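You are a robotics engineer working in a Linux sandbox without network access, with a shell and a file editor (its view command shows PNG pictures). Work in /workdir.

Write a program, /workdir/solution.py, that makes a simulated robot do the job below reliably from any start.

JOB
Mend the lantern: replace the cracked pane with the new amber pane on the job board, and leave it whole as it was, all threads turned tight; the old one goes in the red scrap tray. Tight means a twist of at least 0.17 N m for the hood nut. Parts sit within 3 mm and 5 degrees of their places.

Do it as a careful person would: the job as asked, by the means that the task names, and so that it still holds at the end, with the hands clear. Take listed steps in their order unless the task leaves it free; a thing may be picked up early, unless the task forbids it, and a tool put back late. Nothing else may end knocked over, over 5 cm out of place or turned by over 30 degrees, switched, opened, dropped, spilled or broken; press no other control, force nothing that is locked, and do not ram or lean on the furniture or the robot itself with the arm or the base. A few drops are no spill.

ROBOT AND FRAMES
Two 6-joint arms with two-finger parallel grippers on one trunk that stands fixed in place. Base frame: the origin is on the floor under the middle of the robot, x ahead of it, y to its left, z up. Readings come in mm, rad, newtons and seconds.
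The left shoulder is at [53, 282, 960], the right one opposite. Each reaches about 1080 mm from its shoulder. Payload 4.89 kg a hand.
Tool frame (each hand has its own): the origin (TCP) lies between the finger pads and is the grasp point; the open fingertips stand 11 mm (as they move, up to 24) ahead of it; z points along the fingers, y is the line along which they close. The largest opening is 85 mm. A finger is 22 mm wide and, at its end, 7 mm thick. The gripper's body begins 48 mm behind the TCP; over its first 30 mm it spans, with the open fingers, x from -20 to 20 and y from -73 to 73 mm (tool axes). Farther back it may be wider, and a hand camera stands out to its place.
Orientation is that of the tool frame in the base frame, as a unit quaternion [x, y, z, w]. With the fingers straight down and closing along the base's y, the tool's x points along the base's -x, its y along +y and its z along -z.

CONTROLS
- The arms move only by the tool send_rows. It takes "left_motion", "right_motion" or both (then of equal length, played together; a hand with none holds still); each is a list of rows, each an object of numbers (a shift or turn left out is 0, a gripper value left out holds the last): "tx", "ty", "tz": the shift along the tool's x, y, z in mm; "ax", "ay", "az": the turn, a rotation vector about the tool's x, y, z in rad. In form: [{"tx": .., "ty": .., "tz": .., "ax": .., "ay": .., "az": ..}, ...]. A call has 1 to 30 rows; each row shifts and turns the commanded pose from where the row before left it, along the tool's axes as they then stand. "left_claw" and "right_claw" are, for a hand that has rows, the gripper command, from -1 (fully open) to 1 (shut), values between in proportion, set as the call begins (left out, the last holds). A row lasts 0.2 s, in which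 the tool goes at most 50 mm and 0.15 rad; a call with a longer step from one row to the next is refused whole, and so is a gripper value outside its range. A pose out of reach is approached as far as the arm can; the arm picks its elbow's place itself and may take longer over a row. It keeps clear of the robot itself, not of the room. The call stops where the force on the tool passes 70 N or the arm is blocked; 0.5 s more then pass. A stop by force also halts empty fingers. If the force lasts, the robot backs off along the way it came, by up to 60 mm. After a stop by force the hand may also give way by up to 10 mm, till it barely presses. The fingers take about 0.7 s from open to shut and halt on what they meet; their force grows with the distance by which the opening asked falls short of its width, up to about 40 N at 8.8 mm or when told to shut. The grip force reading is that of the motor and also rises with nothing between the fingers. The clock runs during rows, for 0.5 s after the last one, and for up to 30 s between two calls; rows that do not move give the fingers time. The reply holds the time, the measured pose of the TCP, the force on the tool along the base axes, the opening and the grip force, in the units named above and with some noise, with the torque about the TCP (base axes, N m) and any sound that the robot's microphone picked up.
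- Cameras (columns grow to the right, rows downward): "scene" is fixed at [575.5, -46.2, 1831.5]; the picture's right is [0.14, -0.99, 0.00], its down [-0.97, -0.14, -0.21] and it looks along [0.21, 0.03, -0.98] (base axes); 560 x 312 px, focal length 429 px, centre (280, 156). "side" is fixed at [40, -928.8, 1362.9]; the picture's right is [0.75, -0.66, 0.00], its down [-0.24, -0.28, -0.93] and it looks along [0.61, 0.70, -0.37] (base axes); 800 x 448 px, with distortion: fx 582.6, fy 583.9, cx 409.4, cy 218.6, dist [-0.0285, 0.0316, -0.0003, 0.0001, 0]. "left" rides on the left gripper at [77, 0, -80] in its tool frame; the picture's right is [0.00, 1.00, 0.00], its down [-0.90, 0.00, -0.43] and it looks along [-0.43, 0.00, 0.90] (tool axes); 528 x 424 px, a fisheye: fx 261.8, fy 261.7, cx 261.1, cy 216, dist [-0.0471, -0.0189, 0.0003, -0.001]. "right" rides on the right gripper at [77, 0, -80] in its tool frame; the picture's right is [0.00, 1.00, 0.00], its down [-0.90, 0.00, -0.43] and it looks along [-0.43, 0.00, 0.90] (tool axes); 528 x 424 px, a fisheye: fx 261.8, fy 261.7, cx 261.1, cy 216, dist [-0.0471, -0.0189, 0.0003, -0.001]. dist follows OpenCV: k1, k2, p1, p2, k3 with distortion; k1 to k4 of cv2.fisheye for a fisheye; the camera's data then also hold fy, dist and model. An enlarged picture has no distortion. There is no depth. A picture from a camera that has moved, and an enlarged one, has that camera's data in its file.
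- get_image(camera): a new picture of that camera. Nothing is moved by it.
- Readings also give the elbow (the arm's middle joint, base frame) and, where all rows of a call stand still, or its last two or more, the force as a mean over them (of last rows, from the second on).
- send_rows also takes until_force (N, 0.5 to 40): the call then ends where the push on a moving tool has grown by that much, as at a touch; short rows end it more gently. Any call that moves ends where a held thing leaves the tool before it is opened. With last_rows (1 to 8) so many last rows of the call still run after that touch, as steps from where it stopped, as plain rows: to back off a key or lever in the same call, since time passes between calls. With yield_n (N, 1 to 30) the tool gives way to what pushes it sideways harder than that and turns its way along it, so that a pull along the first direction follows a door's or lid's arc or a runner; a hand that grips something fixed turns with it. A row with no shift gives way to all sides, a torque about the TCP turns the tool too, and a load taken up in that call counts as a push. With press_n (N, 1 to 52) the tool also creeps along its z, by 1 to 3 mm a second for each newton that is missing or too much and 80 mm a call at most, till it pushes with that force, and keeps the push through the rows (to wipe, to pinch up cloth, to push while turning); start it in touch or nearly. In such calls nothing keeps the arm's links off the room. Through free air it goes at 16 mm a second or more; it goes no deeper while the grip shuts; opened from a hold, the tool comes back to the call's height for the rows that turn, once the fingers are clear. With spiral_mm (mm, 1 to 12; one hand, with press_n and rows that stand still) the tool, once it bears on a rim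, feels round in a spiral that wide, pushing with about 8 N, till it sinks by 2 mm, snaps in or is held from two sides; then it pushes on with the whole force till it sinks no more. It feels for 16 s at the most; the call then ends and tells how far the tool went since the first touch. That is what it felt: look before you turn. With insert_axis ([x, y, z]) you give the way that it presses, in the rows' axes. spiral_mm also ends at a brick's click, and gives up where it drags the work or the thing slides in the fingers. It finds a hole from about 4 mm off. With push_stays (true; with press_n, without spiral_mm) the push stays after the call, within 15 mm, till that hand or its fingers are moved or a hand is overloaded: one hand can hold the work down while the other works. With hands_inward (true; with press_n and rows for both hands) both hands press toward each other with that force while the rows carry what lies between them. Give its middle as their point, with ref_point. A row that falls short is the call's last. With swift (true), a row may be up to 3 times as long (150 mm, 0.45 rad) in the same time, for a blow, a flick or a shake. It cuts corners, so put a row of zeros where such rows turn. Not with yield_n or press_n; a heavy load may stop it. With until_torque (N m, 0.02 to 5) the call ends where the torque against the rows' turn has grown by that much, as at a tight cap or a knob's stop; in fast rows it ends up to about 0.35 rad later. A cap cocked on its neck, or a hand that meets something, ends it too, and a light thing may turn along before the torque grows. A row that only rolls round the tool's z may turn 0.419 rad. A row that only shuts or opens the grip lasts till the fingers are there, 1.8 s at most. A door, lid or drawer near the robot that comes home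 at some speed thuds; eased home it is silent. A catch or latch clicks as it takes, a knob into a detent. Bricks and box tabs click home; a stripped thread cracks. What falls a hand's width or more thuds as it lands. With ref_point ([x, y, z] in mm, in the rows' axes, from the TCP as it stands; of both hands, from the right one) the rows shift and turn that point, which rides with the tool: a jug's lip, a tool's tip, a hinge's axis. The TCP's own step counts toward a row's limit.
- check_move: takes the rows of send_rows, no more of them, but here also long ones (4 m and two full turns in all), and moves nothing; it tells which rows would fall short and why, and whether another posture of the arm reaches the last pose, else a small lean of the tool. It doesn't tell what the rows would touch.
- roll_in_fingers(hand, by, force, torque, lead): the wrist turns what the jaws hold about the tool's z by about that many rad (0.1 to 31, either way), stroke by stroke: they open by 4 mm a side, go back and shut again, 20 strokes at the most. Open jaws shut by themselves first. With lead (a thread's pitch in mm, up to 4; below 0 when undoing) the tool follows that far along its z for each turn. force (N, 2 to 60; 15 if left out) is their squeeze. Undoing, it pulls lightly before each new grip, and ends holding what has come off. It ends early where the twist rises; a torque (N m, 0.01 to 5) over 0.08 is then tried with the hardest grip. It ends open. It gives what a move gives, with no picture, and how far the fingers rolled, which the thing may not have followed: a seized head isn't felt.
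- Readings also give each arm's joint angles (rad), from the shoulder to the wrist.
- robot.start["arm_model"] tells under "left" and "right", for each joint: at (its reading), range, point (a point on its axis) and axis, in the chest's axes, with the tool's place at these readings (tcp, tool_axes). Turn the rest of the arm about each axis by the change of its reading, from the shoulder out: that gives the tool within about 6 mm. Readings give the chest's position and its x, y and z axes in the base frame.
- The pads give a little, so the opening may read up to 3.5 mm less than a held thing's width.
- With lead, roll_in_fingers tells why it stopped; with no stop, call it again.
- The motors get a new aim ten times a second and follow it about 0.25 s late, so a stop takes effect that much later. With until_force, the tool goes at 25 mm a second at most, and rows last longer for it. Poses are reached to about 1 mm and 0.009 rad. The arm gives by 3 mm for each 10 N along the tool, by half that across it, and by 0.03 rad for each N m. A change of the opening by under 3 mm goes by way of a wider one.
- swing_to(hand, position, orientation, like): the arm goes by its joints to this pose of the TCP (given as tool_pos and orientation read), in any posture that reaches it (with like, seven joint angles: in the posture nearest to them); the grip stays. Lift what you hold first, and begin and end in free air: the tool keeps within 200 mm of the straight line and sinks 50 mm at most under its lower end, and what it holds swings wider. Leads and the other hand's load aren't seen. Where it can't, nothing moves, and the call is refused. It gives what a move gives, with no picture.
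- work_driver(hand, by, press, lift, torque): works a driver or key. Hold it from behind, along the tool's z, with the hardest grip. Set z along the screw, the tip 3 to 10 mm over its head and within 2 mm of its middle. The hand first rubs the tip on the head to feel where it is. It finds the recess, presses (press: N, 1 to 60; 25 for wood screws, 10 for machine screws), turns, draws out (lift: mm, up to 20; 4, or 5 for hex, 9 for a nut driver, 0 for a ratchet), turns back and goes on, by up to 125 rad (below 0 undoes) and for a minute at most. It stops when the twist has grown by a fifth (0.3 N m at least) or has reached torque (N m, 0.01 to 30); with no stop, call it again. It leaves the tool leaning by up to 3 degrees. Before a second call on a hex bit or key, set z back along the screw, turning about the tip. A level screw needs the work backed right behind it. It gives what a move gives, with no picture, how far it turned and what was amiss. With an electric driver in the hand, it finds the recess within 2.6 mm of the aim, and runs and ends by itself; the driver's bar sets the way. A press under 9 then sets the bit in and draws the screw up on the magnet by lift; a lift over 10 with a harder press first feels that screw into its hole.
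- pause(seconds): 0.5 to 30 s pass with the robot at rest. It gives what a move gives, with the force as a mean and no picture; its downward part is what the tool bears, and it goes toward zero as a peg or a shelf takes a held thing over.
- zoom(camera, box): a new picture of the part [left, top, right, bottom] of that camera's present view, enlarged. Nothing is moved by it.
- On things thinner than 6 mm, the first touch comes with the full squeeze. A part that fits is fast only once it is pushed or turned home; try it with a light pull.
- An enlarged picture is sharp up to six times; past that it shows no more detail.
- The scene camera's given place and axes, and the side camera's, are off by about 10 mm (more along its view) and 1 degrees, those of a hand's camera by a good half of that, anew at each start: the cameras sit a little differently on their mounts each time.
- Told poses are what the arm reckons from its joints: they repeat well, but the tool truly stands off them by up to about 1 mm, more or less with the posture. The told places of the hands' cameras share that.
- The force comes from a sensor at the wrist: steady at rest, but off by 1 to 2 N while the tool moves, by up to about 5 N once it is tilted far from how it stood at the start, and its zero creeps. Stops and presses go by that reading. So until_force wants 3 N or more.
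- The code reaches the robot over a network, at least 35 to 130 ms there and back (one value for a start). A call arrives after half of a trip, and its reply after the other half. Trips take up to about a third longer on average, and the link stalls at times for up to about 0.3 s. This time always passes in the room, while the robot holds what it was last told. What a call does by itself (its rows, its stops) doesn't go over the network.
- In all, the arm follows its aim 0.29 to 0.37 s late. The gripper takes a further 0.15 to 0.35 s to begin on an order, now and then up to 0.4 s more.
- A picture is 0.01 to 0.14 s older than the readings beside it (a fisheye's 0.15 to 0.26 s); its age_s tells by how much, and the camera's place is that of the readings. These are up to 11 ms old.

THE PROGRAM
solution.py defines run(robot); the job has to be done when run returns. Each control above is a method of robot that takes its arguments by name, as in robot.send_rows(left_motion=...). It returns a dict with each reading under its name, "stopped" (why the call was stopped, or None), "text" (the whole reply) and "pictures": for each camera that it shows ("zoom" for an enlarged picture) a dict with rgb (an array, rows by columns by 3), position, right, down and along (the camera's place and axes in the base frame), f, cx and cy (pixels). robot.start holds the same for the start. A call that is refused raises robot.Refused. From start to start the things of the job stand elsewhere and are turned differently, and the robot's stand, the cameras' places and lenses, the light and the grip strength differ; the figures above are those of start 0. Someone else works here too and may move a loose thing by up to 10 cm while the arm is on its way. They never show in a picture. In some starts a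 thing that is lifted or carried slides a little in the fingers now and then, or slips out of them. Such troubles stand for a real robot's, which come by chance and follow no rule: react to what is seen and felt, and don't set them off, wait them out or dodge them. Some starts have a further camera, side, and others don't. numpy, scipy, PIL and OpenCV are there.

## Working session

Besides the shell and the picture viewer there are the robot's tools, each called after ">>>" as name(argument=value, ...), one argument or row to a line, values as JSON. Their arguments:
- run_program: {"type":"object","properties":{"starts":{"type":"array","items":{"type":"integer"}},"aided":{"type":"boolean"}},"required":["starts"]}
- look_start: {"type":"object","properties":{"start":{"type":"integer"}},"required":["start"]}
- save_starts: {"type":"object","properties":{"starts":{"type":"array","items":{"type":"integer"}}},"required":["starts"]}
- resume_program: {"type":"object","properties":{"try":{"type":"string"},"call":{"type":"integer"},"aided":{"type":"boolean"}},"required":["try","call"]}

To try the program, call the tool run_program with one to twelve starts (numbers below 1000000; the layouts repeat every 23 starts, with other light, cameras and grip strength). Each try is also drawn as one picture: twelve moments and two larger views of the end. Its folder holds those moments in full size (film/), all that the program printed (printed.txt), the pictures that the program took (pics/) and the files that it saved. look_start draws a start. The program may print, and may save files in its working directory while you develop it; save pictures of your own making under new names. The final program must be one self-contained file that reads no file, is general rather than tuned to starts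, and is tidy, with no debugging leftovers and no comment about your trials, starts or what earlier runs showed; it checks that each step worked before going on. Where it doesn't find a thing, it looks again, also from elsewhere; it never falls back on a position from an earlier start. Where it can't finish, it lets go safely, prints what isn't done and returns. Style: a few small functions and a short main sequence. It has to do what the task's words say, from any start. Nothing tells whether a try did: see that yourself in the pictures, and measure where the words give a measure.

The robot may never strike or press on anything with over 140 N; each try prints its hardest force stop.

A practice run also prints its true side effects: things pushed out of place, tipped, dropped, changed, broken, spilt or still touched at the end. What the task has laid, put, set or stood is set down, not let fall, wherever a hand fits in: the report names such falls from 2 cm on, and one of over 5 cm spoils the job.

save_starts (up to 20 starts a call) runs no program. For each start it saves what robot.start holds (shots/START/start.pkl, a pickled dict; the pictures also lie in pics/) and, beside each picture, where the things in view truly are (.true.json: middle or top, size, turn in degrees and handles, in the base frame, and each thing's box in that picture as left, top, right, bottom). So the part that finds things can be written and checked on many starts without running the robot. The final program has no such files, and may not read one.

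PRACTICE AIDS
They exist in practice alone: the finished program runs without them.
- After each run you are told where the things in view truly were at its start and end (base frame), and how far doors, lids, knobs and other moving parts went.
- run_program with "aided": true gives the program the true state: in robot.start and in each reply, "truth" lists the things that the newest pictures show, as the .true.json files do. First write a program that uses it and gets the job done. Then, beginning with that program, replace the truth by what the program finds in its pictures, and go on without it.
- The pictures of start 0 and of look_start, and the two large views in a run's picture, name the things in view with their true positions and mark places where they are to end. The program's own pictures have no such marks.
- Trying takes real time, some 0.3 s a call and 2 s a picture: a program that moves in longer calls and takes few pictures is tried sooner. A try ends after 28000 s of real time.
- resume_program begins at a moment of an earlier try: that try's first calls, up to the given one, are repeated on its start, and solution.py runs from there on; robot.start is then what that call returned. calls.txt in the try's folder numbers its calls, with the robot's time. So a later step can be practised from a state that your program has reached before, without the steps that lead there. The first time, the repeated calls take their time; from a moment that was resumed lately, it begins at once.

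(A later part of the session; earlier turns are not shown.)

```bash
cd /workdir; sed -n '205,285p' runs/016_start17/log.txt | cut -c1-330 | grep -v "'swift': 1" ; echo; sed -n '178,212p' runs/016_start3/log.txt | cut -c1-300
```

```text
  l t=385.5 [820.3 100.5 970.7] e [-0.4 -0.  -0.2] F [-0.2 -0.7 -2. ] Tz 0.0 op 23.8 33.4  
  l t=387.6 [820.7 100.6 958.5] e [-0.   0.1 -0.4] F [-1.  -0.3 -2.1] Tz -0.02 op 23.8 34.1 {'_force': 4} 
  l t=388.6 [820.9 100.5 957.8] e [ 0.2 -0.   4.9] F [-0.6 -0.4 -1. ] Tz -0.01 op 23.8 33.4 {'_force': 5} ["stopped in row 2 (left hand): the force on the tool changed by as much as was asked; the commanded pose now lies on the row's line, as far along as the tool got"]
   gap hood -0.10000000000002274
  l t=390.1 [820.9 100.5 957.9] e [0.  0.  0.1] F [-0.1 -0.1  0.6] Tz -0.01 op 44.9 0.0 {'t_claw': -0.06} 
== nut back 0
  l t=393.1 [688.8 110.  851.8] e [-1.2 -0.   1. ] F [ 0.4 -0.7  0.1] Tz -0.02 op 70.0 0.1 {'t_claw': -0.65} 
   truth hood nut [690. 110. 762.] -178.0 0
  l t=394.7 [688.6 110.  811.7] e [-1.4  0.   0.9] F [0.1 0.  0.5] Tz -0.02 op 44.9 0.0 {'t_claw': -0.06} 
  l t=396.7 [688.7 109.8 782.2] e [-1.3 -0.2  1.4] F [ 0.2 -0.3  0.6] Tz 0.0 op 44.9 0.1 {'_force': 4.0} 
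  l t=398.8 [688.7 109.7 781. ] e [-1.3 -0.3  0.2] F [ 0.5 -0.4  0.5] Tz -0.01 op 24.4 33.5 {'t_claw': 1.0} 
  l t=402.0 [772.5 149.4 972. ] e [ 0.  -0.3 -0. ] F [ 0.5  0.3 -0.2] Tz 0.0 op 24.1 34.0  
   frame 823.9980961894548 100.21815508046605 0.25
   truth hood nut [773. 149. 955.] -176.0 0
   in-hand shift [-0.7  -0.76  2.  ]
  l t=403.1 [771.7 149.5 941.8] e [-0.7 -0.2  0.8] F [-0.1  0.2 -0.1] Tz 0.0 op 24.1 33.7  
  l t=407.7 [773.9 149.3 929.2] e [-1.2 -0.3  4.2] F [ 0.  -0.8  0.1] Tz -0.03 op 24.1 33.6 {'_force': 3} ["stopped in row 8 (left hand): the force on the tool changed by as much as was asked; the commanded pose now lies on the row's line, as far along as the tool got"]
   touch gap 2.2109622387309855
  l t=408.5 [773.9 149.4 929.2] e [0.  0.1 1. ] F [-0.1 -0.7  2.6] Tz -0.02 op 24.1 33.6  
  l t=413.4 [774.4 150.1 928.3] e [-0.   0.4 -2.6] F [-2.9  0.5 -5. ] Tz -0.04 op 24.1 34.2  
   pull rise 0.09999999999990905
  l t=414.2 [774.5 150.1 928.3] e [ 0.1  0.4 -0.1] F [-4.   0.8  1. ] Tz -0.04 op 24.1 33.6  
  l t=451.3 [774.4 150.7 925.5] e [-0.1  0.   0.1] F [-0.2 -0.7 -0.2] Tz -0.03 op 34.0 0.1 {'t_claw': 0.2} 
  l t=455.8 [774.5 150.8 925.6] e [0.1 0.  0.2] F [-0.2  0.3  0. ] Tz -0.02 op 34.0 0.0  
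  l t=457.0 [774.6 150.4 925.8] e [ 0.2 -0.4  0.4] F [ 0.3 -2.  -0.3] Tz 0.0 op 24.8 33.7 {'t_claw': 1.0} 
  l t=457.9 [774.7 150.4 925.6] e [ 0.3 -0.4  0.2] F [-0.2 -3.2 -0.2] Tz 0.11 op 24.8 34.0  
  l t=458.7 [774.9 150.5 925.5] e [ 0.5 -0.3  0.1] F [-0.5 -3.8  0.3] Tz 0.06 op 24.4 33.7  
  l t=459.5 [774.8 150.4 925.3] e [ 0.4 -0.4 -0.1] F [ 0.  -3.4  0. ] Tz 0.08 op 24.4 33.4  
  l t=460.4 [775.  150.4 925.3] e [ 0.6 -0.4 -0.1] F [ 0.5 -0.8  0. ] Tz 0.14 op 24.1 34.3  
  l t=461.2 [774.9 150.4 925.3] e [ 0.5 -0.4 -0.1] F [ 2.4 -1.5  0.5] Tz 0.13 op 24.1 34.0  
  l t=462.1 [774.9 150.4 925.3] e [ 0.5 -0.4 -0.1] F [ 0.2 -3.5  0.4] Tz 0.14 op 24.1 33.5  
  l t=462.9 [774.8 150.4 925.3] e [ 0.4 -0.4 -0.1] F [ 1.6 -4.1 -0.6] Tz 0.19 op 24.1 33.9  
  l t=463.7 [774.9 150.4 925.3] e [ 0.5 -0.4 -0.1] F [-0.3 -1.7  0.7] Tz 0.2 op 24.1 34.2  
  l t=464.6 [775.  150.4 925.3] e [ 0.6 -0.4 -0.1] F [-0.6 -2.7  0.1] Tz 0.23 op 24.1 33.8  
  l t=465.4 [774.7 150.5 925.3] e [ 0.3 -0.3 -0.1] F [ 2.8 -1.8  0.2] Tz 0.23 op 24.4 33.9  
  l t=466.2 [774.7 150.5 925.2] e [ 0.3 -0.3 -0.2] F [-0.9 -2.7  0.4] Tz 0.34 op 24.4 33.8  
  l t=467.5 [774.7 150.6 925.2] e [ 0.3 -0.2 -0.2] F [ 0.3 -0.1 -0.4] Tz -0.04 op 34.0 0.1 {'t_claw': 0.2} 
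  l t=468.9 [774.  150.7 985.3] e [-0.4 -0.1 -0.1] F [ 0.1 -0.1 -0.4] Tz -0.01 op 34.0 0.1  
   truth hood nut [774. 151. 908.] -60.0 0
== nut back 1
  l t=472.2 [687.8  20.8 852.5] e [ 1.2 -0.7 -0.2] F [-0.4  0.   0.8] Tz -0.02 op 70.0 0.1 {'t_claw': -0.65} 
   truth hood nut [690.  21. 762.] -38.0 0
  l t=473.8 [687.8  22.3 812.4] e [ 1.2 -0.2 -0.3] F [0.  0.3 0.9] Tz -0.02 op 45.2 0.0 {'t_claw': -0.06} 
  l t=475.6 [688.1  22.1 783.1] e [ 1.6 -0.4  0.4] F [-0.4  0.2  0.5] Tz -0.03 op 45.2 0.0 {'_force': 4.0} 
  l t=477.9 [688.2  22.2 783.2] e [ 1.7 -0.3  0.5] F [-0.1  0.6  3.1] Tz -0.03 op 24.1 33.9 {'t_claw': 1.0} 
  l t=479.9 [686.8  22.  991.4] e [-185.6  -29.6   17.2] F [-0.5  0.   0.6] Tz -0.02 op 0.0 20.8  ['stopped in row 8 (left hand): the held thing left the tool; the commanded pose is now the measured one']
DROPPED hood nut
  l t=482.5 [ 646.6   23.  1057.3] e [-0.2  1.  -0.7] F [ 0.2 -0.3  0. ] Tz -0.04 op 85.1 0.1 {'t_claw': -1.0} 
   truth hood nut [682.  69. 762.] 51.0 180
  l t=486.2 [678.8  71.  852. ] e [ 0.2  0.5 -0.7] F [ 0.  -0.6  0.4] Tz 0.0 op 70.0 0.0 {'t_claw': -0.65} 
   truth hood nut [682.  69. 762.] 51.0 180
  l t=487.8 [678.7  71.1 811.9] e [ 0.1  0.6 -0.8] F [-0.4 -0.8  0.8] Tz 0.0 op 45.2 0.1 {'t_claw': -0.06} 
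  l t=489.6 [678.9  70.9 782.2] e [ 0.3  0.4 -0.5] F [ 0.5 -0.3  0.3] Tz 0.0 op 45.2 0.0 {'_force': 4.0} 
  l t=491.1 [678.9  71.  782.2] e [ 0.3  0.5 -0.5] F [0.  0.1 0.9] Tz -0.03 op 24.1 34.0 {'t_claw': 1.0} 
  l t=494.7 [871.3  53.  972.5] e [ 0.2  0.5 -0.7] F [-0.7 -0.2  0.2] Tz 0.01 op 24.1 33.2  
   frame 824.0 100.75 0.0
   truth hood nut [874.  51. 953.] 51.0 180
   in-hand shift [-0.4 -0.   0.7]
  l t=495.8 [870.9  53.  942.3] e [0.  0.3 0.1] F [-0.9  0.3  0.7] Tz -0.03 op 24.1 33.6  
  l t=500.3 [871.3  49.  928.3] e [0.4 0.3 2.1] F [-0.9 -0.4  0.4] Tz 0.0 op 24.1 33.6 {'_force': 3} ["stopped in row 9 (left hand): the force on the tool changed by as much as was asked; the commanded pose now lies on the row's line, as far along as the tool got"]
   touch gap 0.08217728922306833
  l t=501.1 [871.3  49.  928.3] e [-0. -0.  1.] F [-1.1  0.2  1.3] Tz -0.02 op 24.1 34.0  
  l t=505.2 [873.9  54.5 930. ] e [-0.5  0.6 -0.4] F [ 0.2 -0.7 -0.4] Tz -0.06 op 24.1 33.6  
   pull rise 1.7999999999999545

  l t=355.6 [773.3  46.9 893.2] e [-0.9 -0.4  0.1] F [-0.4  1.1  0.2] Tz 0.0 op 30.0 0.0 {'t_claw': 0.29} 
== keeper back
  l t=360.3 [794.3  79.3 992.9] e [-0.7 -0.  -0.1] F [-0.3 -0.6  0.1] Tz 0.0 op 85.1 0.0 {'t_claw': -1.0} 
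  l t=365.1 [709.5 409.9 849.7] e [-0.5 -0.1 -0.8] F [-0.4  0.5  0.5] Tz 0.0 op 70.5 0.0 {'t_claw': -0.65} 
   truth brass keeper [711. 361. 760.] -90.0 0
  l t=366.7 [711.  411.  809.4] e [-0.   0.  -1.1] F [0.4 0.7 0.5] Tz 0.0 op 40.5 0.0 {'t_claw': 0.06} 
  l t=368.6 [711.3 411.  779.4] e [ 0.3  0.  -1.1] F [0.4 0.3 1.1] Tz 0.0 op 40.5 0.1 {'_force': 4.0} 
  l t=370.1 [711.3 411.  779.3] e [ 0.3  0.  -1.2] F [1.2 0.6 0.4] Tz 0.0 op 19.9 36.8 {'t_claw': 1.0} 
  l t=372.4 [739.7 333.7 950.6] e [-85.6 234.4  -0.7] F [-0.8  1.2  0.7] Tz -0.02 op 0.0 27.1  ['heard: thud', 'stopped in row 9 (left hand): the held thing left the tool; the commanded pose is now the measured one']
DROPPED brass keeper
  l t=374.9 [ 699.   335.5 1058.6] e [-0.7  1.8  0.6] F [0.  0.1 0.5] Tz -0.01 op 84.7 0.1 {'t_claw': -1.0} 
   truth brass keeper [710. 362. 760.] -90.0 0
  l t=378.5 [708.3 413.9 851.1] e [-1.7  1.9  0.6] F [ 0.  -0.2  0.3] Tz 0.0 op 69.9 0.0 {'t_claw': -0.65} 
   truth brass keeper [710. 362. 760.] -90.0 0
  l t=380.1 [708.7 414.2 810.6] e [-1.3  2.2  0.1] F [0.2 0.7 1.1] Tz 0.01 op 40.1 0.0 {'t_claw': 0.06} 
  l t=382.2 [708.5 414.1 780.7] e [-1.5  2.1  0.2] F [0.  0.2 1. ] Tz 0.01 op 40.1 0.1 {'_force': 4.0} 
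  l t=383.8 [708.5 414.1 780.8] e [-1.5  2.1  0.3] F [-0.5  0.7  0.7] Tz 0.0 op 19.9 36.5 {'t_claw': 1.0} 
  l t=387.9 [822.6 103.5 953.4] e [-0.9  2.1  0.6] F [ 0.2  0.6 -1.2] Tz -0.01 op 19.9 36.6  
   frame 825.0 49.25 0.0
   truth brass keeper [825.  54. 932.] -90.0 0
   in-hand shift [ 0.9   2.55 -0.5 ]
  l t=389.3 [822.7 101.3 936.2] e [-0.8  2.5  0.4] F [-0.4  0.7 -1. ] Tz 0.0 op 19.9 37.0  
  l t=390.9 [822.6 101.2 931.8] e [-0.9  2.3  8. ] F [-0.2  0.   0.5] Tz 0.01 op 19.9 36.3 {'_force': 4} ["stopped in row 5 (left hand): the force on the tool changed by as much as was asked; the commanded pose now lies on the row's line, as far along as the tool got"]
   gap keeper 18.994903480299854
  l t=391.8 [822.8 101.1 935.2] e [ 0.2 -0.1 -0.6] F [-0.1  0.4 -1. ] Tz -0.01 op 19.9 36.9  
  l t=393.1 [824.3  98.6 935.6] e [-0.2 -0.2 -0.2] F [-0.1  0.8 -1. ] Tz 0.0 op 19.9 37.2  
  l t=394.6 [824.1  98.4 931.4] e [-0.4 -0.4  7.6] F [-0.7  0.7 -0.2] Tz -0.06 op 19.9 37.1 {'_force': 4} ["stopped in row 5 (left hand): the force on the tool changed by as much as was asked; the commanded pose now lies on the row's line, as far along as the tool got"]
   gap keeper 18.594903480299877
  l t=395.6 [824.8  98.9 935.6] e [ 0.7  0.5 -0.2] F [ 0.2  0.3 -1.6] Tz -0.01 op 19.9 36.9  
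  l t=396.9 [823.6  99.3 935.3] e [ 1.1  0.5 -0.5] F [ 0.   0.3 -1.3] Tz 0.0 op 19.9 37.3  
  l t=398.8 [822.8  99.4 923.6] e [ 0.3  0.6 -0.2] F [-0.2  0.2 -0.7] Tz 0.0 op 19.9 36.2 {'_force': 4} 
  l t=400.4 [823.1  99.4 912.8] e [0.6 0.6 5. ] F [0.2 0.2 1. ] Tz 0.02 op 19.9 37.0 {'_force': 5} ["stopped in row 4 (left hand): the force on the tool changed by as much as was asked; the commanded pose now lies on the row's line, as far along as the tool got"]
   gap keeper -0.005096519700146018
  l t=401.7 [823.   99.4 912.8] e [-0.1  0.   0. ] F [ 0.5 -0.2  0.8] Tz 0.0 op 40.5 0.0 {'t_claw': 0.06} 
== hood back
```

View /workdir/runs/016_start17/film.png

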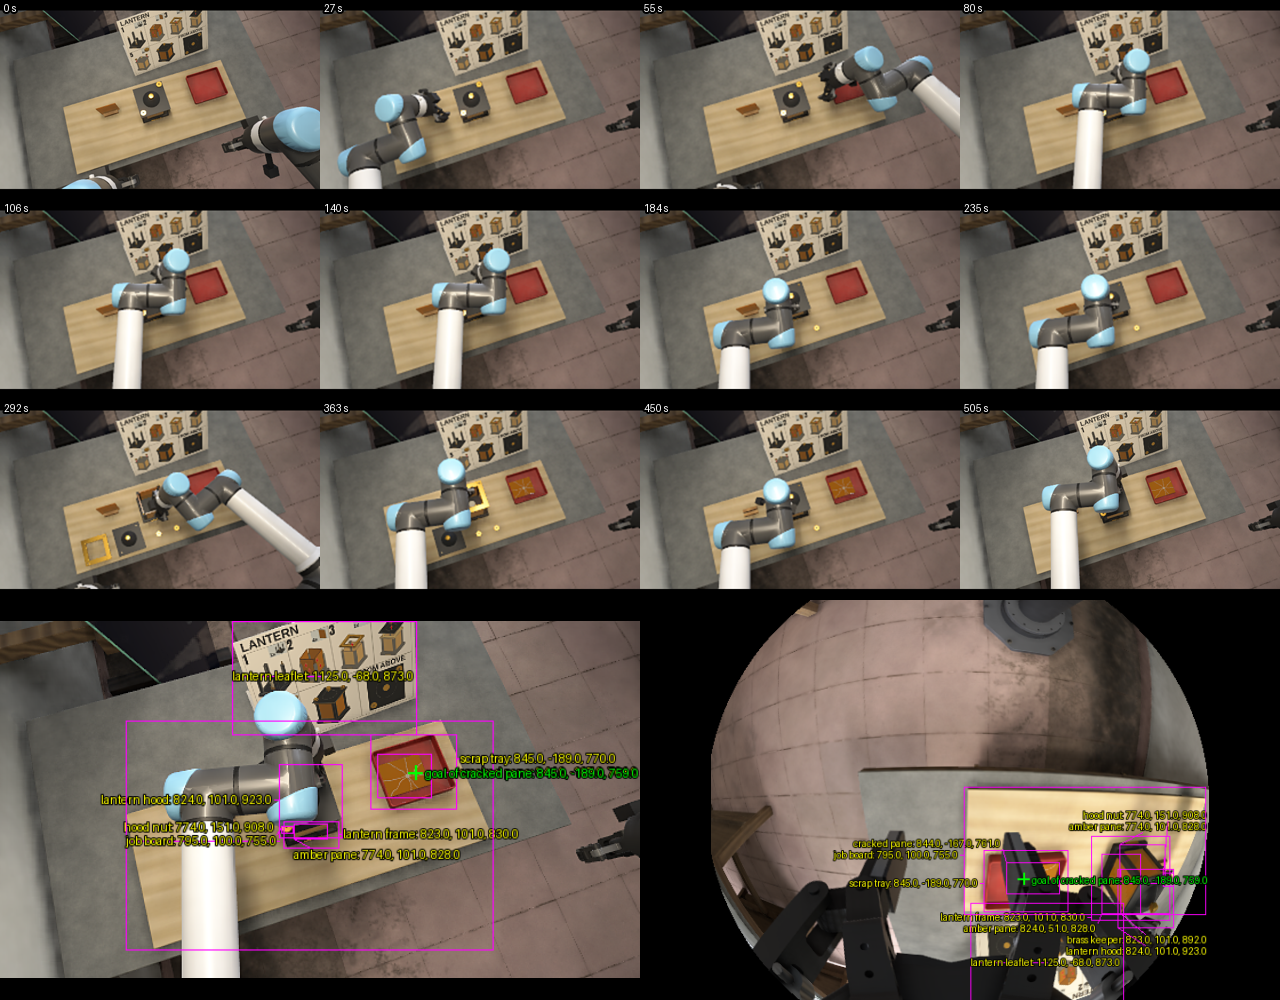

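```bash
cd /workdir; cat > ds.py <<'E'
import pickle, numpy as np, cv2
def load(path):
    out=[]
    with open(path if path.endswith('.pkl') else path+'/data.pkl','rb') as f:
        while True:
            try: d=pickle.load(f)
            except EOFError: break
            d['pic']['rgb']=cv2.imdecode(np.frombuffer(d['pic'].pop('png'),np.uint8),1)
            out.append(d)
    return out
def sheet(items,out,cols=3,scale=1.0):
    ims=[]
    for lab,im in items:
        im=cv2.resize(np.ascontiguousarray(im[...,::-1]),None,fx=scale,fy=scale,interpolation=cv2.INTER_AREA if scale<1 else cv2.INTER_CUBIC)
        cv2.putText(im,str(lab),(4,16),0,0.55,(0,255,0),1,cv2.LINE_AA); ims.append(im)
    h=max(i.shape[0] for i in ims); w=max(i.shape[1] for i in ims)
    rows=(len(ims)+cols-1)//cols
    S=np.zeros((rows*h,cols*w,3),np.uint8)
    for k,im in enumerate(ims): S[k//cols*h:k//cols*h+im.shape[0],k%cols*w:k%cols*w+im.shape[1]]=im
    cv2.imwrite(out,S)
E
python3 - <<'E'
import sys; sys.path.insert(0,'/workdir')
from ds import *
D=load('/workdir/runs/016_start4')
print([(i,d['tag']) for i,d in enumerate(D)])
print({k:v for k,v in D[0]['pic'].items() if k!='rgb'})
sheet([(f"{i} {d['tag']}",d['pic']['rgb']) for i,d in enumerate(D[:12])],'/workdir/v/a.png',3)
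E
```

```text
[(0, 'overview'), (1, 'calib'), (2, 'calib'), (3, 'calib'), (4, 'calib'), (5, 'calib'), (6, 'overview'), (7, 'calib'), (8, 'calib'), (9, 'calib'), (10, 'calib'), (11, 'calib'), (12, 'nut_on'), (13, 'nut_on_zoom'), (14, 'nut_held'), (15, 'nut_held_zoom'), (16, 'nut_held_low'), (17, 'nut_on'), (18, 'nut_on_zoom'), (19, 'nut_held'), (20, 'nut_held_zoom'), (21, 'nut_held_low'), (22, 'hood_on'), (23, 'hood_held'), (24, 'hood_held_low'), (25, 'keeper_on'), (26, 'keeper_held'), (27, 'keeper_held_low'), (28, 'cracked_on'), (29, 'cracked_on_zoom'), (30, 'cracked_on_zoom'), (31, 'cracked_held'), (32, 'tray'), (33, 'laid'), (34, 'laid'), (35, 'laid'), (36, 'laid'), (37, 'laid'), (38, 'laid'), (39, 'laid'), (40, 'spare'), (41, 'spare_zoom'), (42, 'pane_over'), (43, 'pane_over_zoom'), (44, 'pane_over_zoom'), (45, 'pane_near'), (46, 'pane_near_zoom'), (47, 'frame_bare'), (48, 'frame_bare_zoom'), (49, 'frame_bare_zoom'), (50, 'keeper_parked'), (51, 'keeper_over'), (52, 'keeper_near'), (53, 'frame_keeper'), (54, 'frame_keeper_zoom'), (55, 'frame_keeper_zoom'), (56, 'hood_parked'), (57, 'hood_over'), (58, 'hood_near'), (59, 'nut_parked'), (60, 'nut_parked_zoom'), (61, 'nut_over'), (62, 'nut_over_zoom'), (63, 'nut_over_zoom'), (64, 'done'), (65, 'nut_parked'), (66, 'nut_parked_zoom'), (67, 'nut_over'), (68, 'nut_over_zoom'), (69, 'nut_over_zoom'), (70, 'done')]
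{'position': array([ 643.9,   60. , 1188. ]), 'right': array([2.6e-03, 1.0e+00, 6.0e-04]), 'down': array([ 0.9024, -0.0026,  0.4308]), 'along': array([ 4.308e-01, -7.000e-04, -9.024e-01]), 'f': 261.8, 'cx': 261.1, 'cy': 216.0, 'fy': 261.7, 'dist': array([-0.0471, -0.0189,  0.0003, -0.001 ]), 'model': 'fisheye', 'age_s': 0.22}
```

View /workdir/v/a.png

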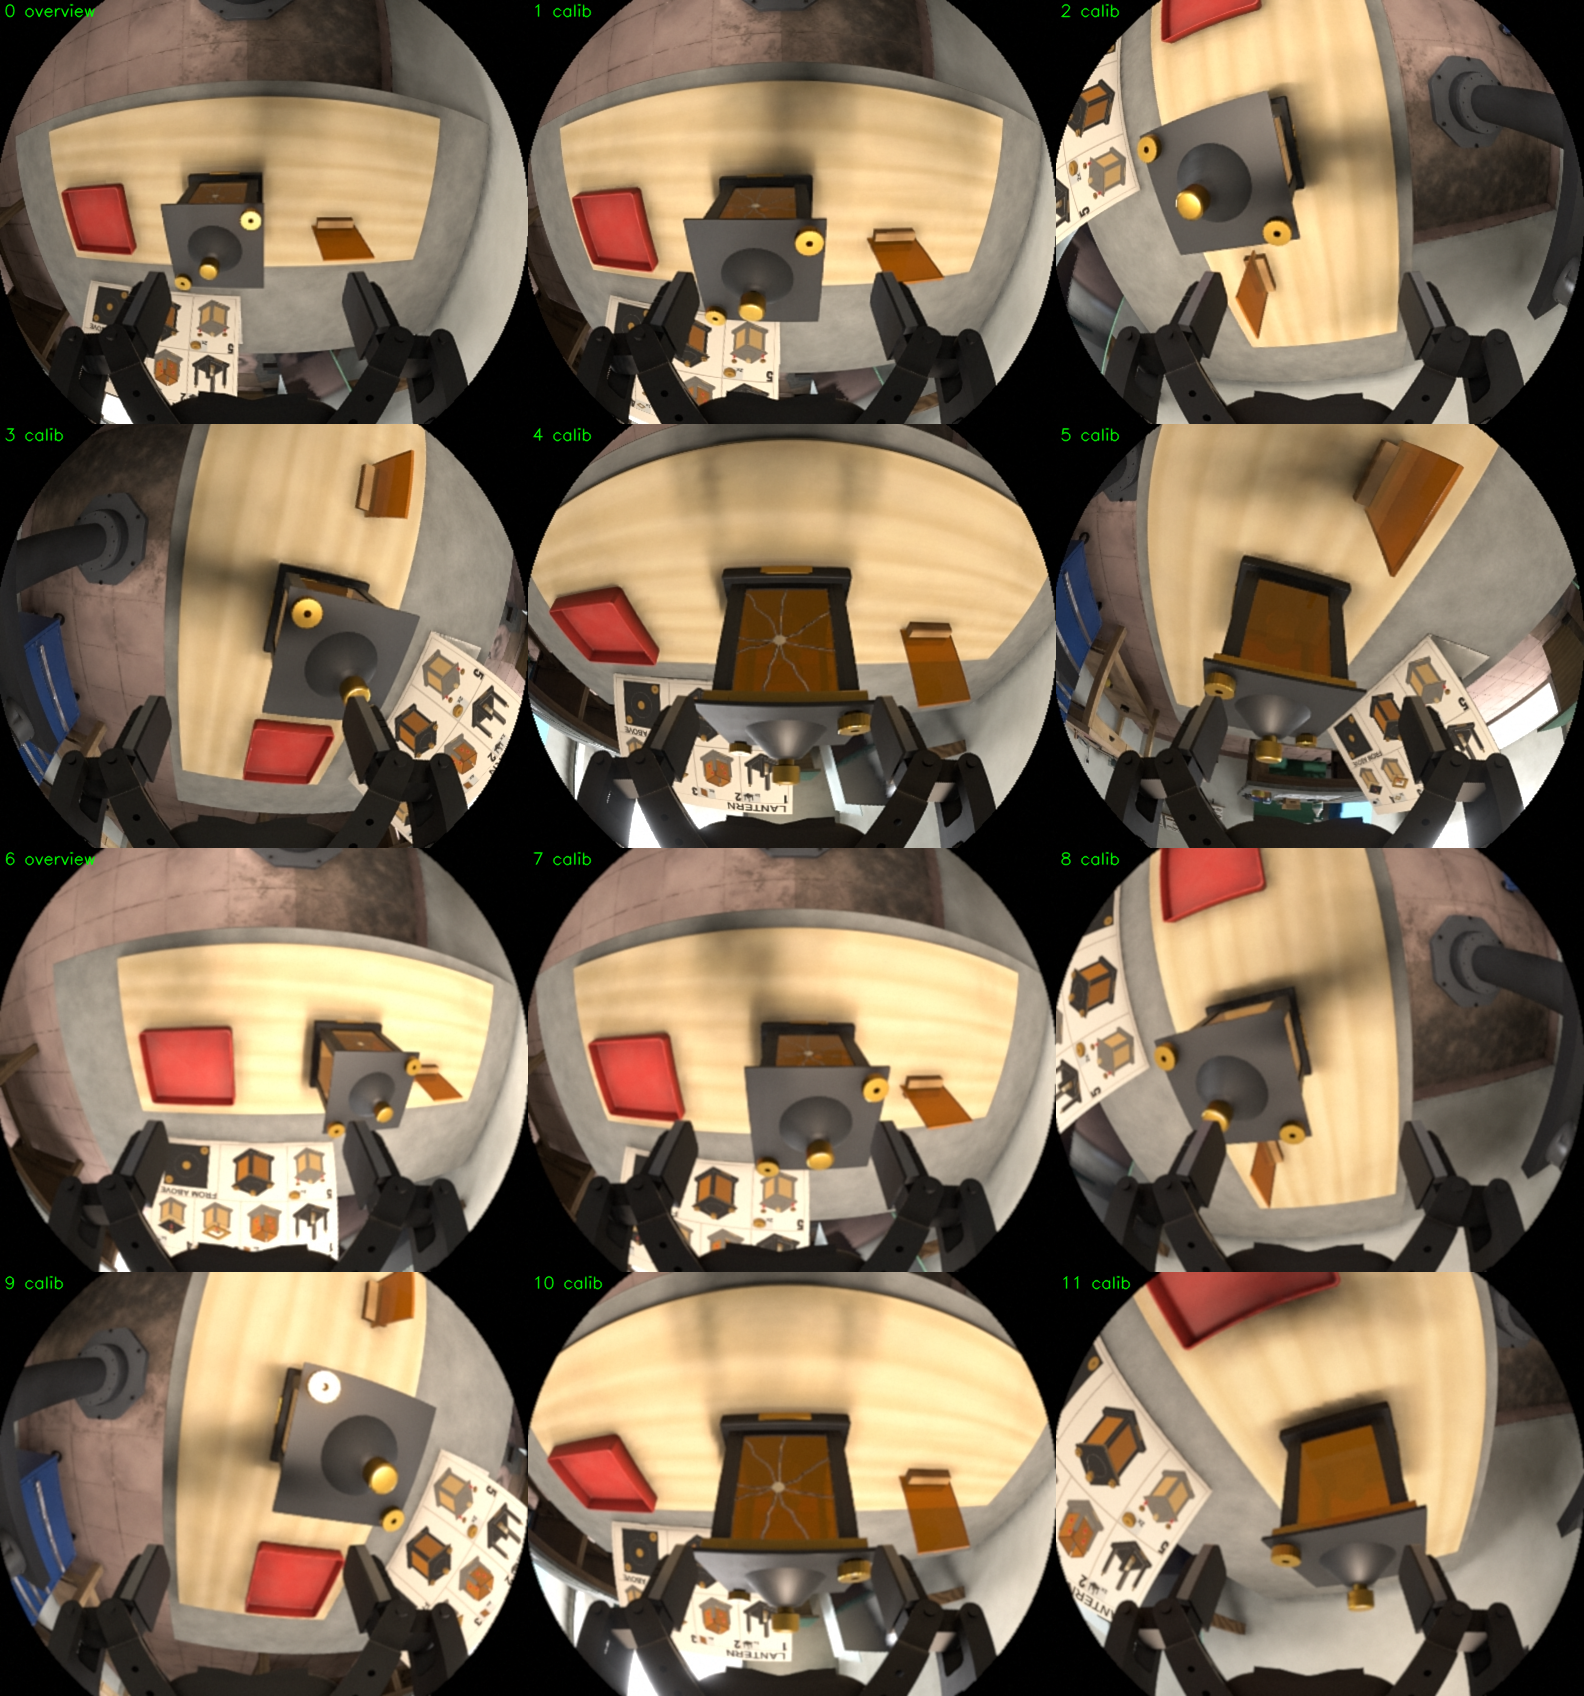

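```bash
cd /workdir; python3 - <<'E'
from ds import *
D=load('runs/016_start4')
sheet([(f"{i} {D[i]['tag']}",D[i]['pic']['rgb']) for i in (12,14,22,23,25,26,28,31,32,40,42,45)],'v/a.png',3)
sheet([(f"{i} {D[i]['tag']}",D[i]['pic']['rgb']) for i in (47,50,51,53,56,57,59,60,61,63,67,69)],'v/b.png',3)
E
```

```text
(no output)
```

View /workdir/v/a.png

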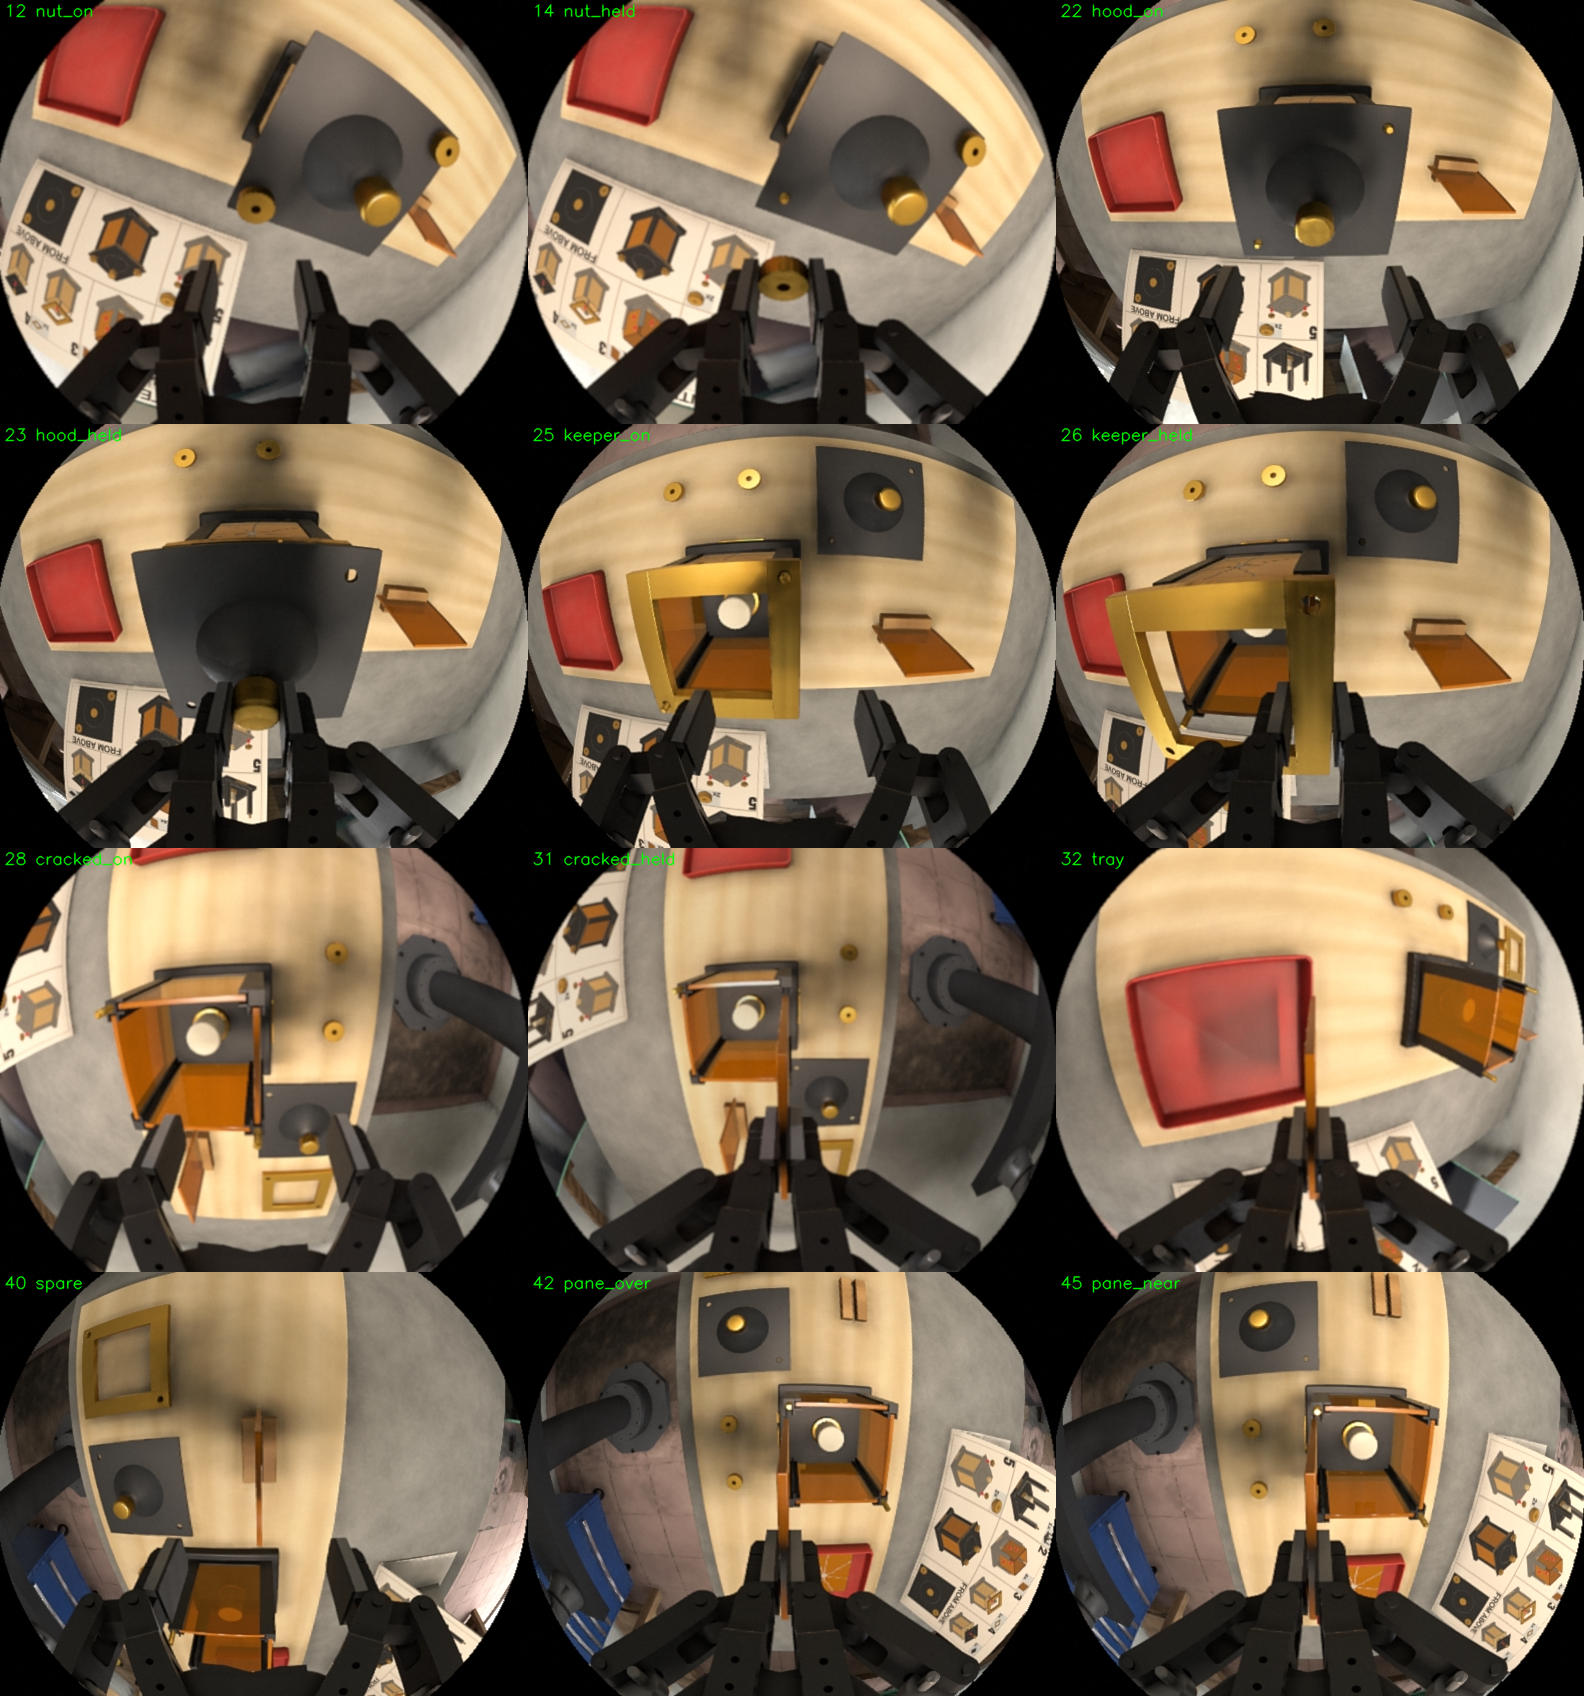

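View /workdir/v/b.png

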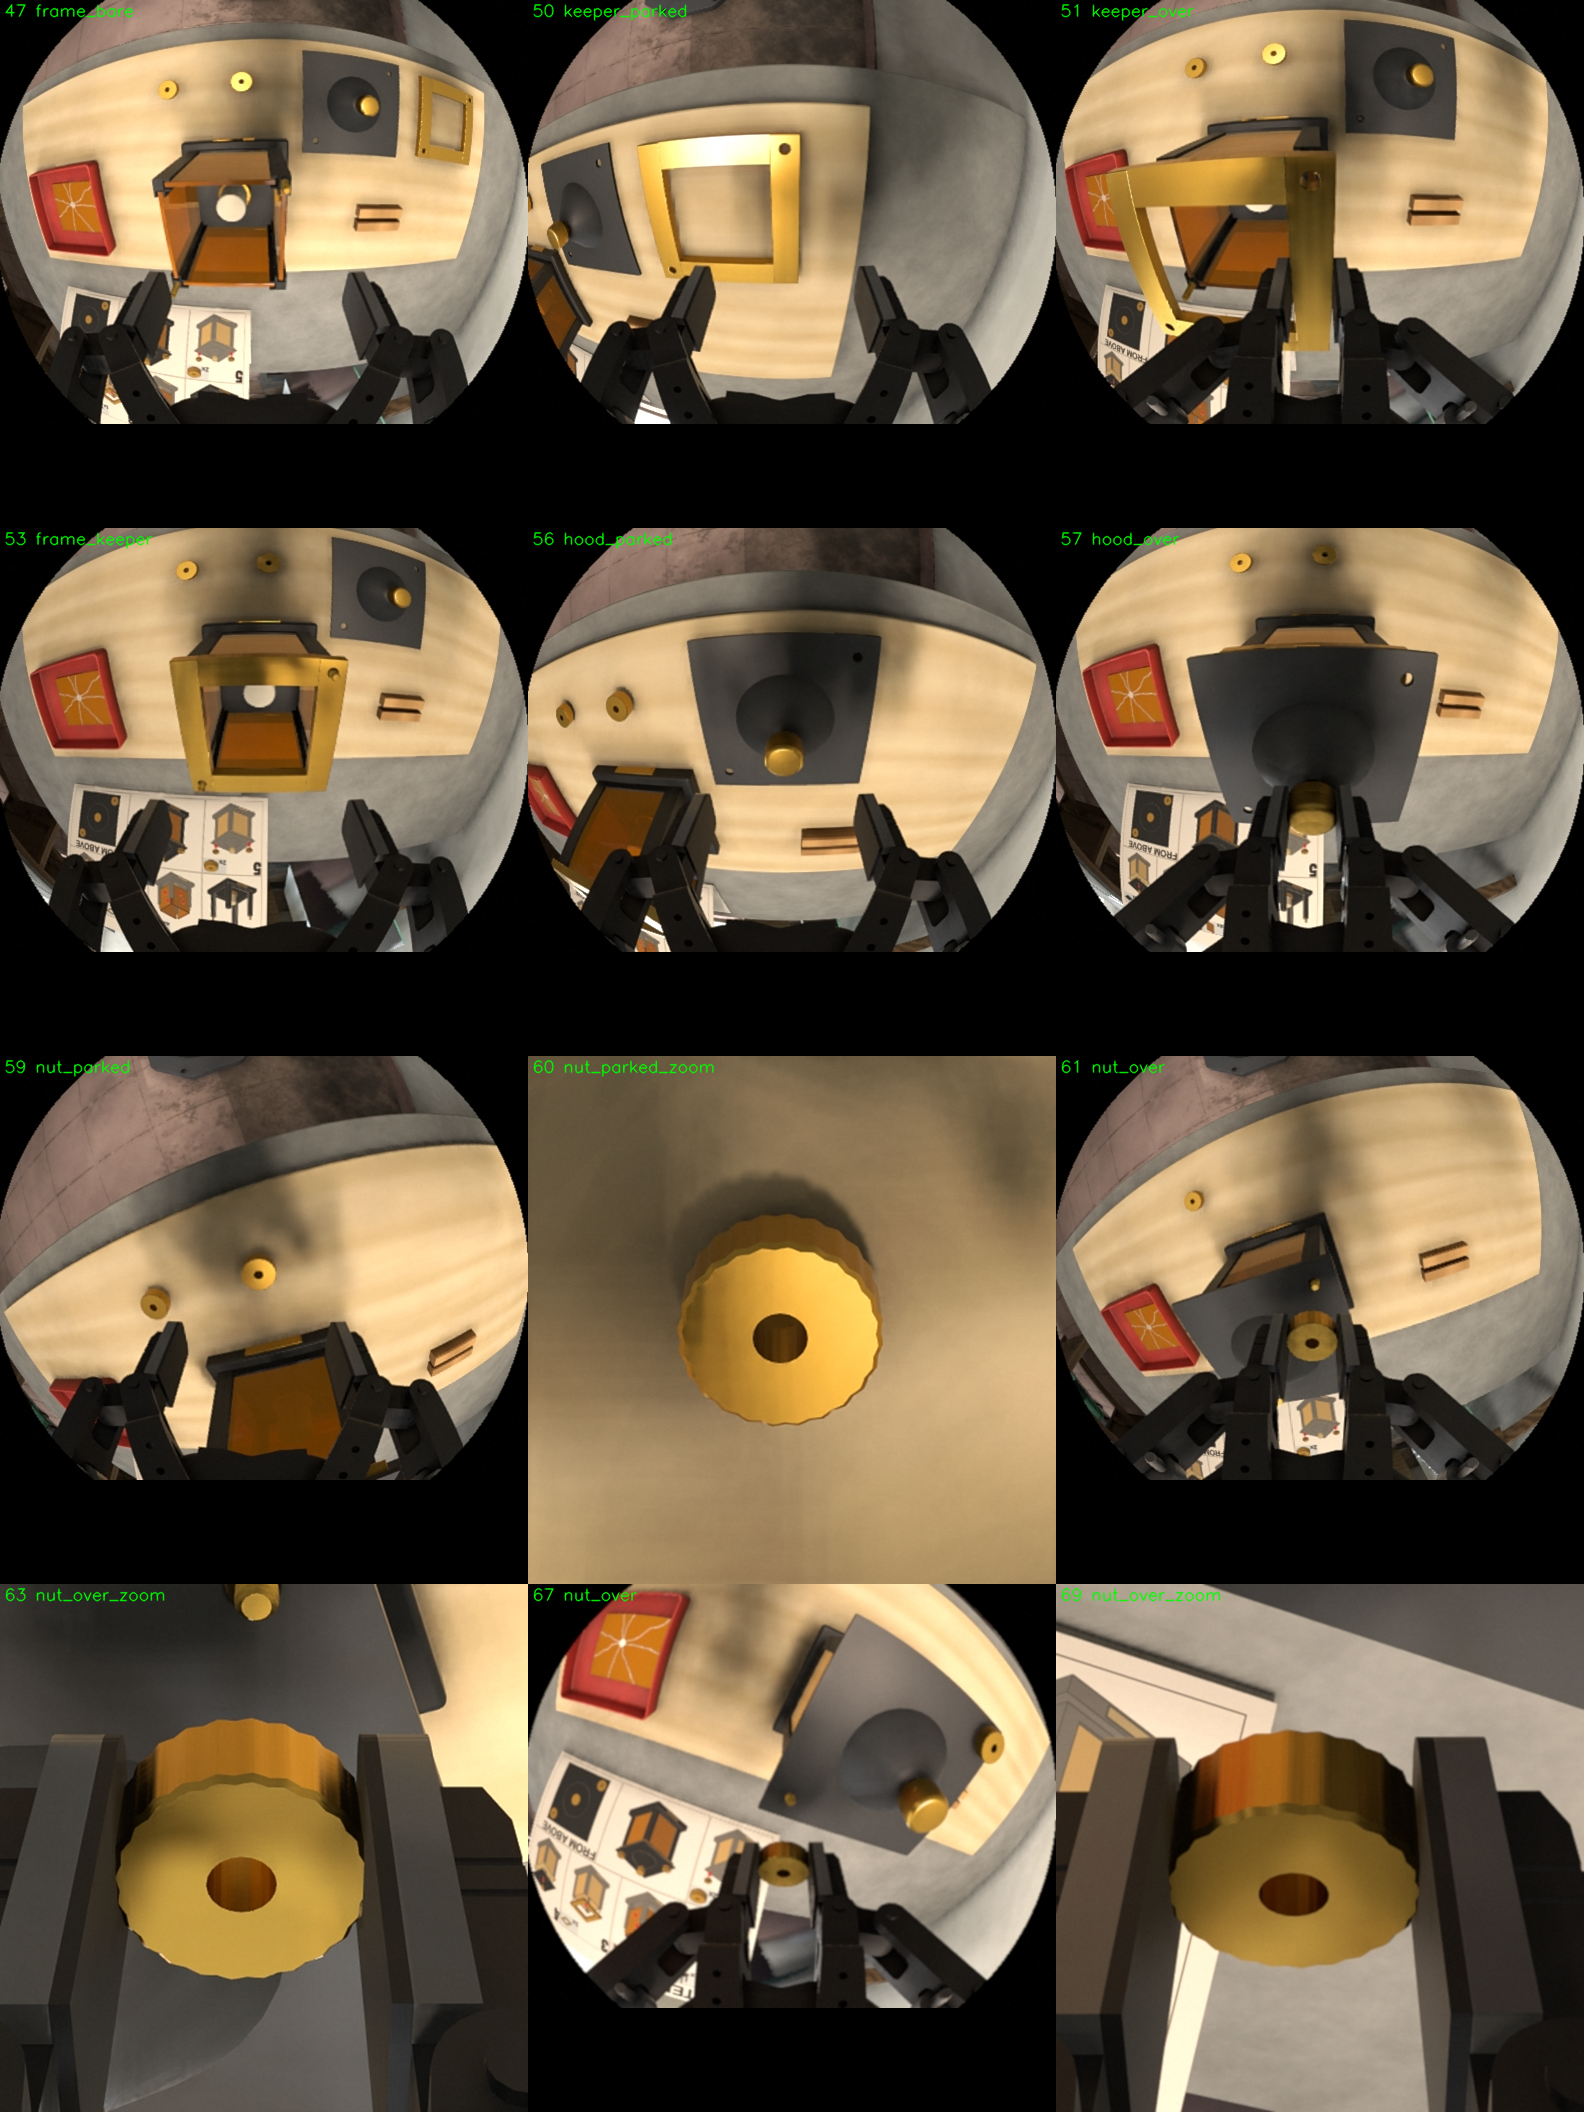

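```bash
cd /workdir; python3 - <<'E'
from ds import *
D=load('runs/016_start17')
I=[i for i,d in enumerate(D) if d['tag'] in('dropped',)]
print(I,[d['tag'] for d in D[I[0]:]])
k=I[0]
E=load('runs/016_start4')
sheet([(D[i]['tag'],D[i]['pic']['rgb']) for i in (k,k+2,k+5)]+[(E[i]['tag'],E[i]['pic']['rgb']) for i in (41,43,44,29,30,46)],'v/a.png',3,0.9)
E
```

```text
[67] ['dropped', 'nut_parked', 'nut_parked_zoom', 'nut_over', 'nut_over_zoom', 'nut_over_zoom', 'end']
```

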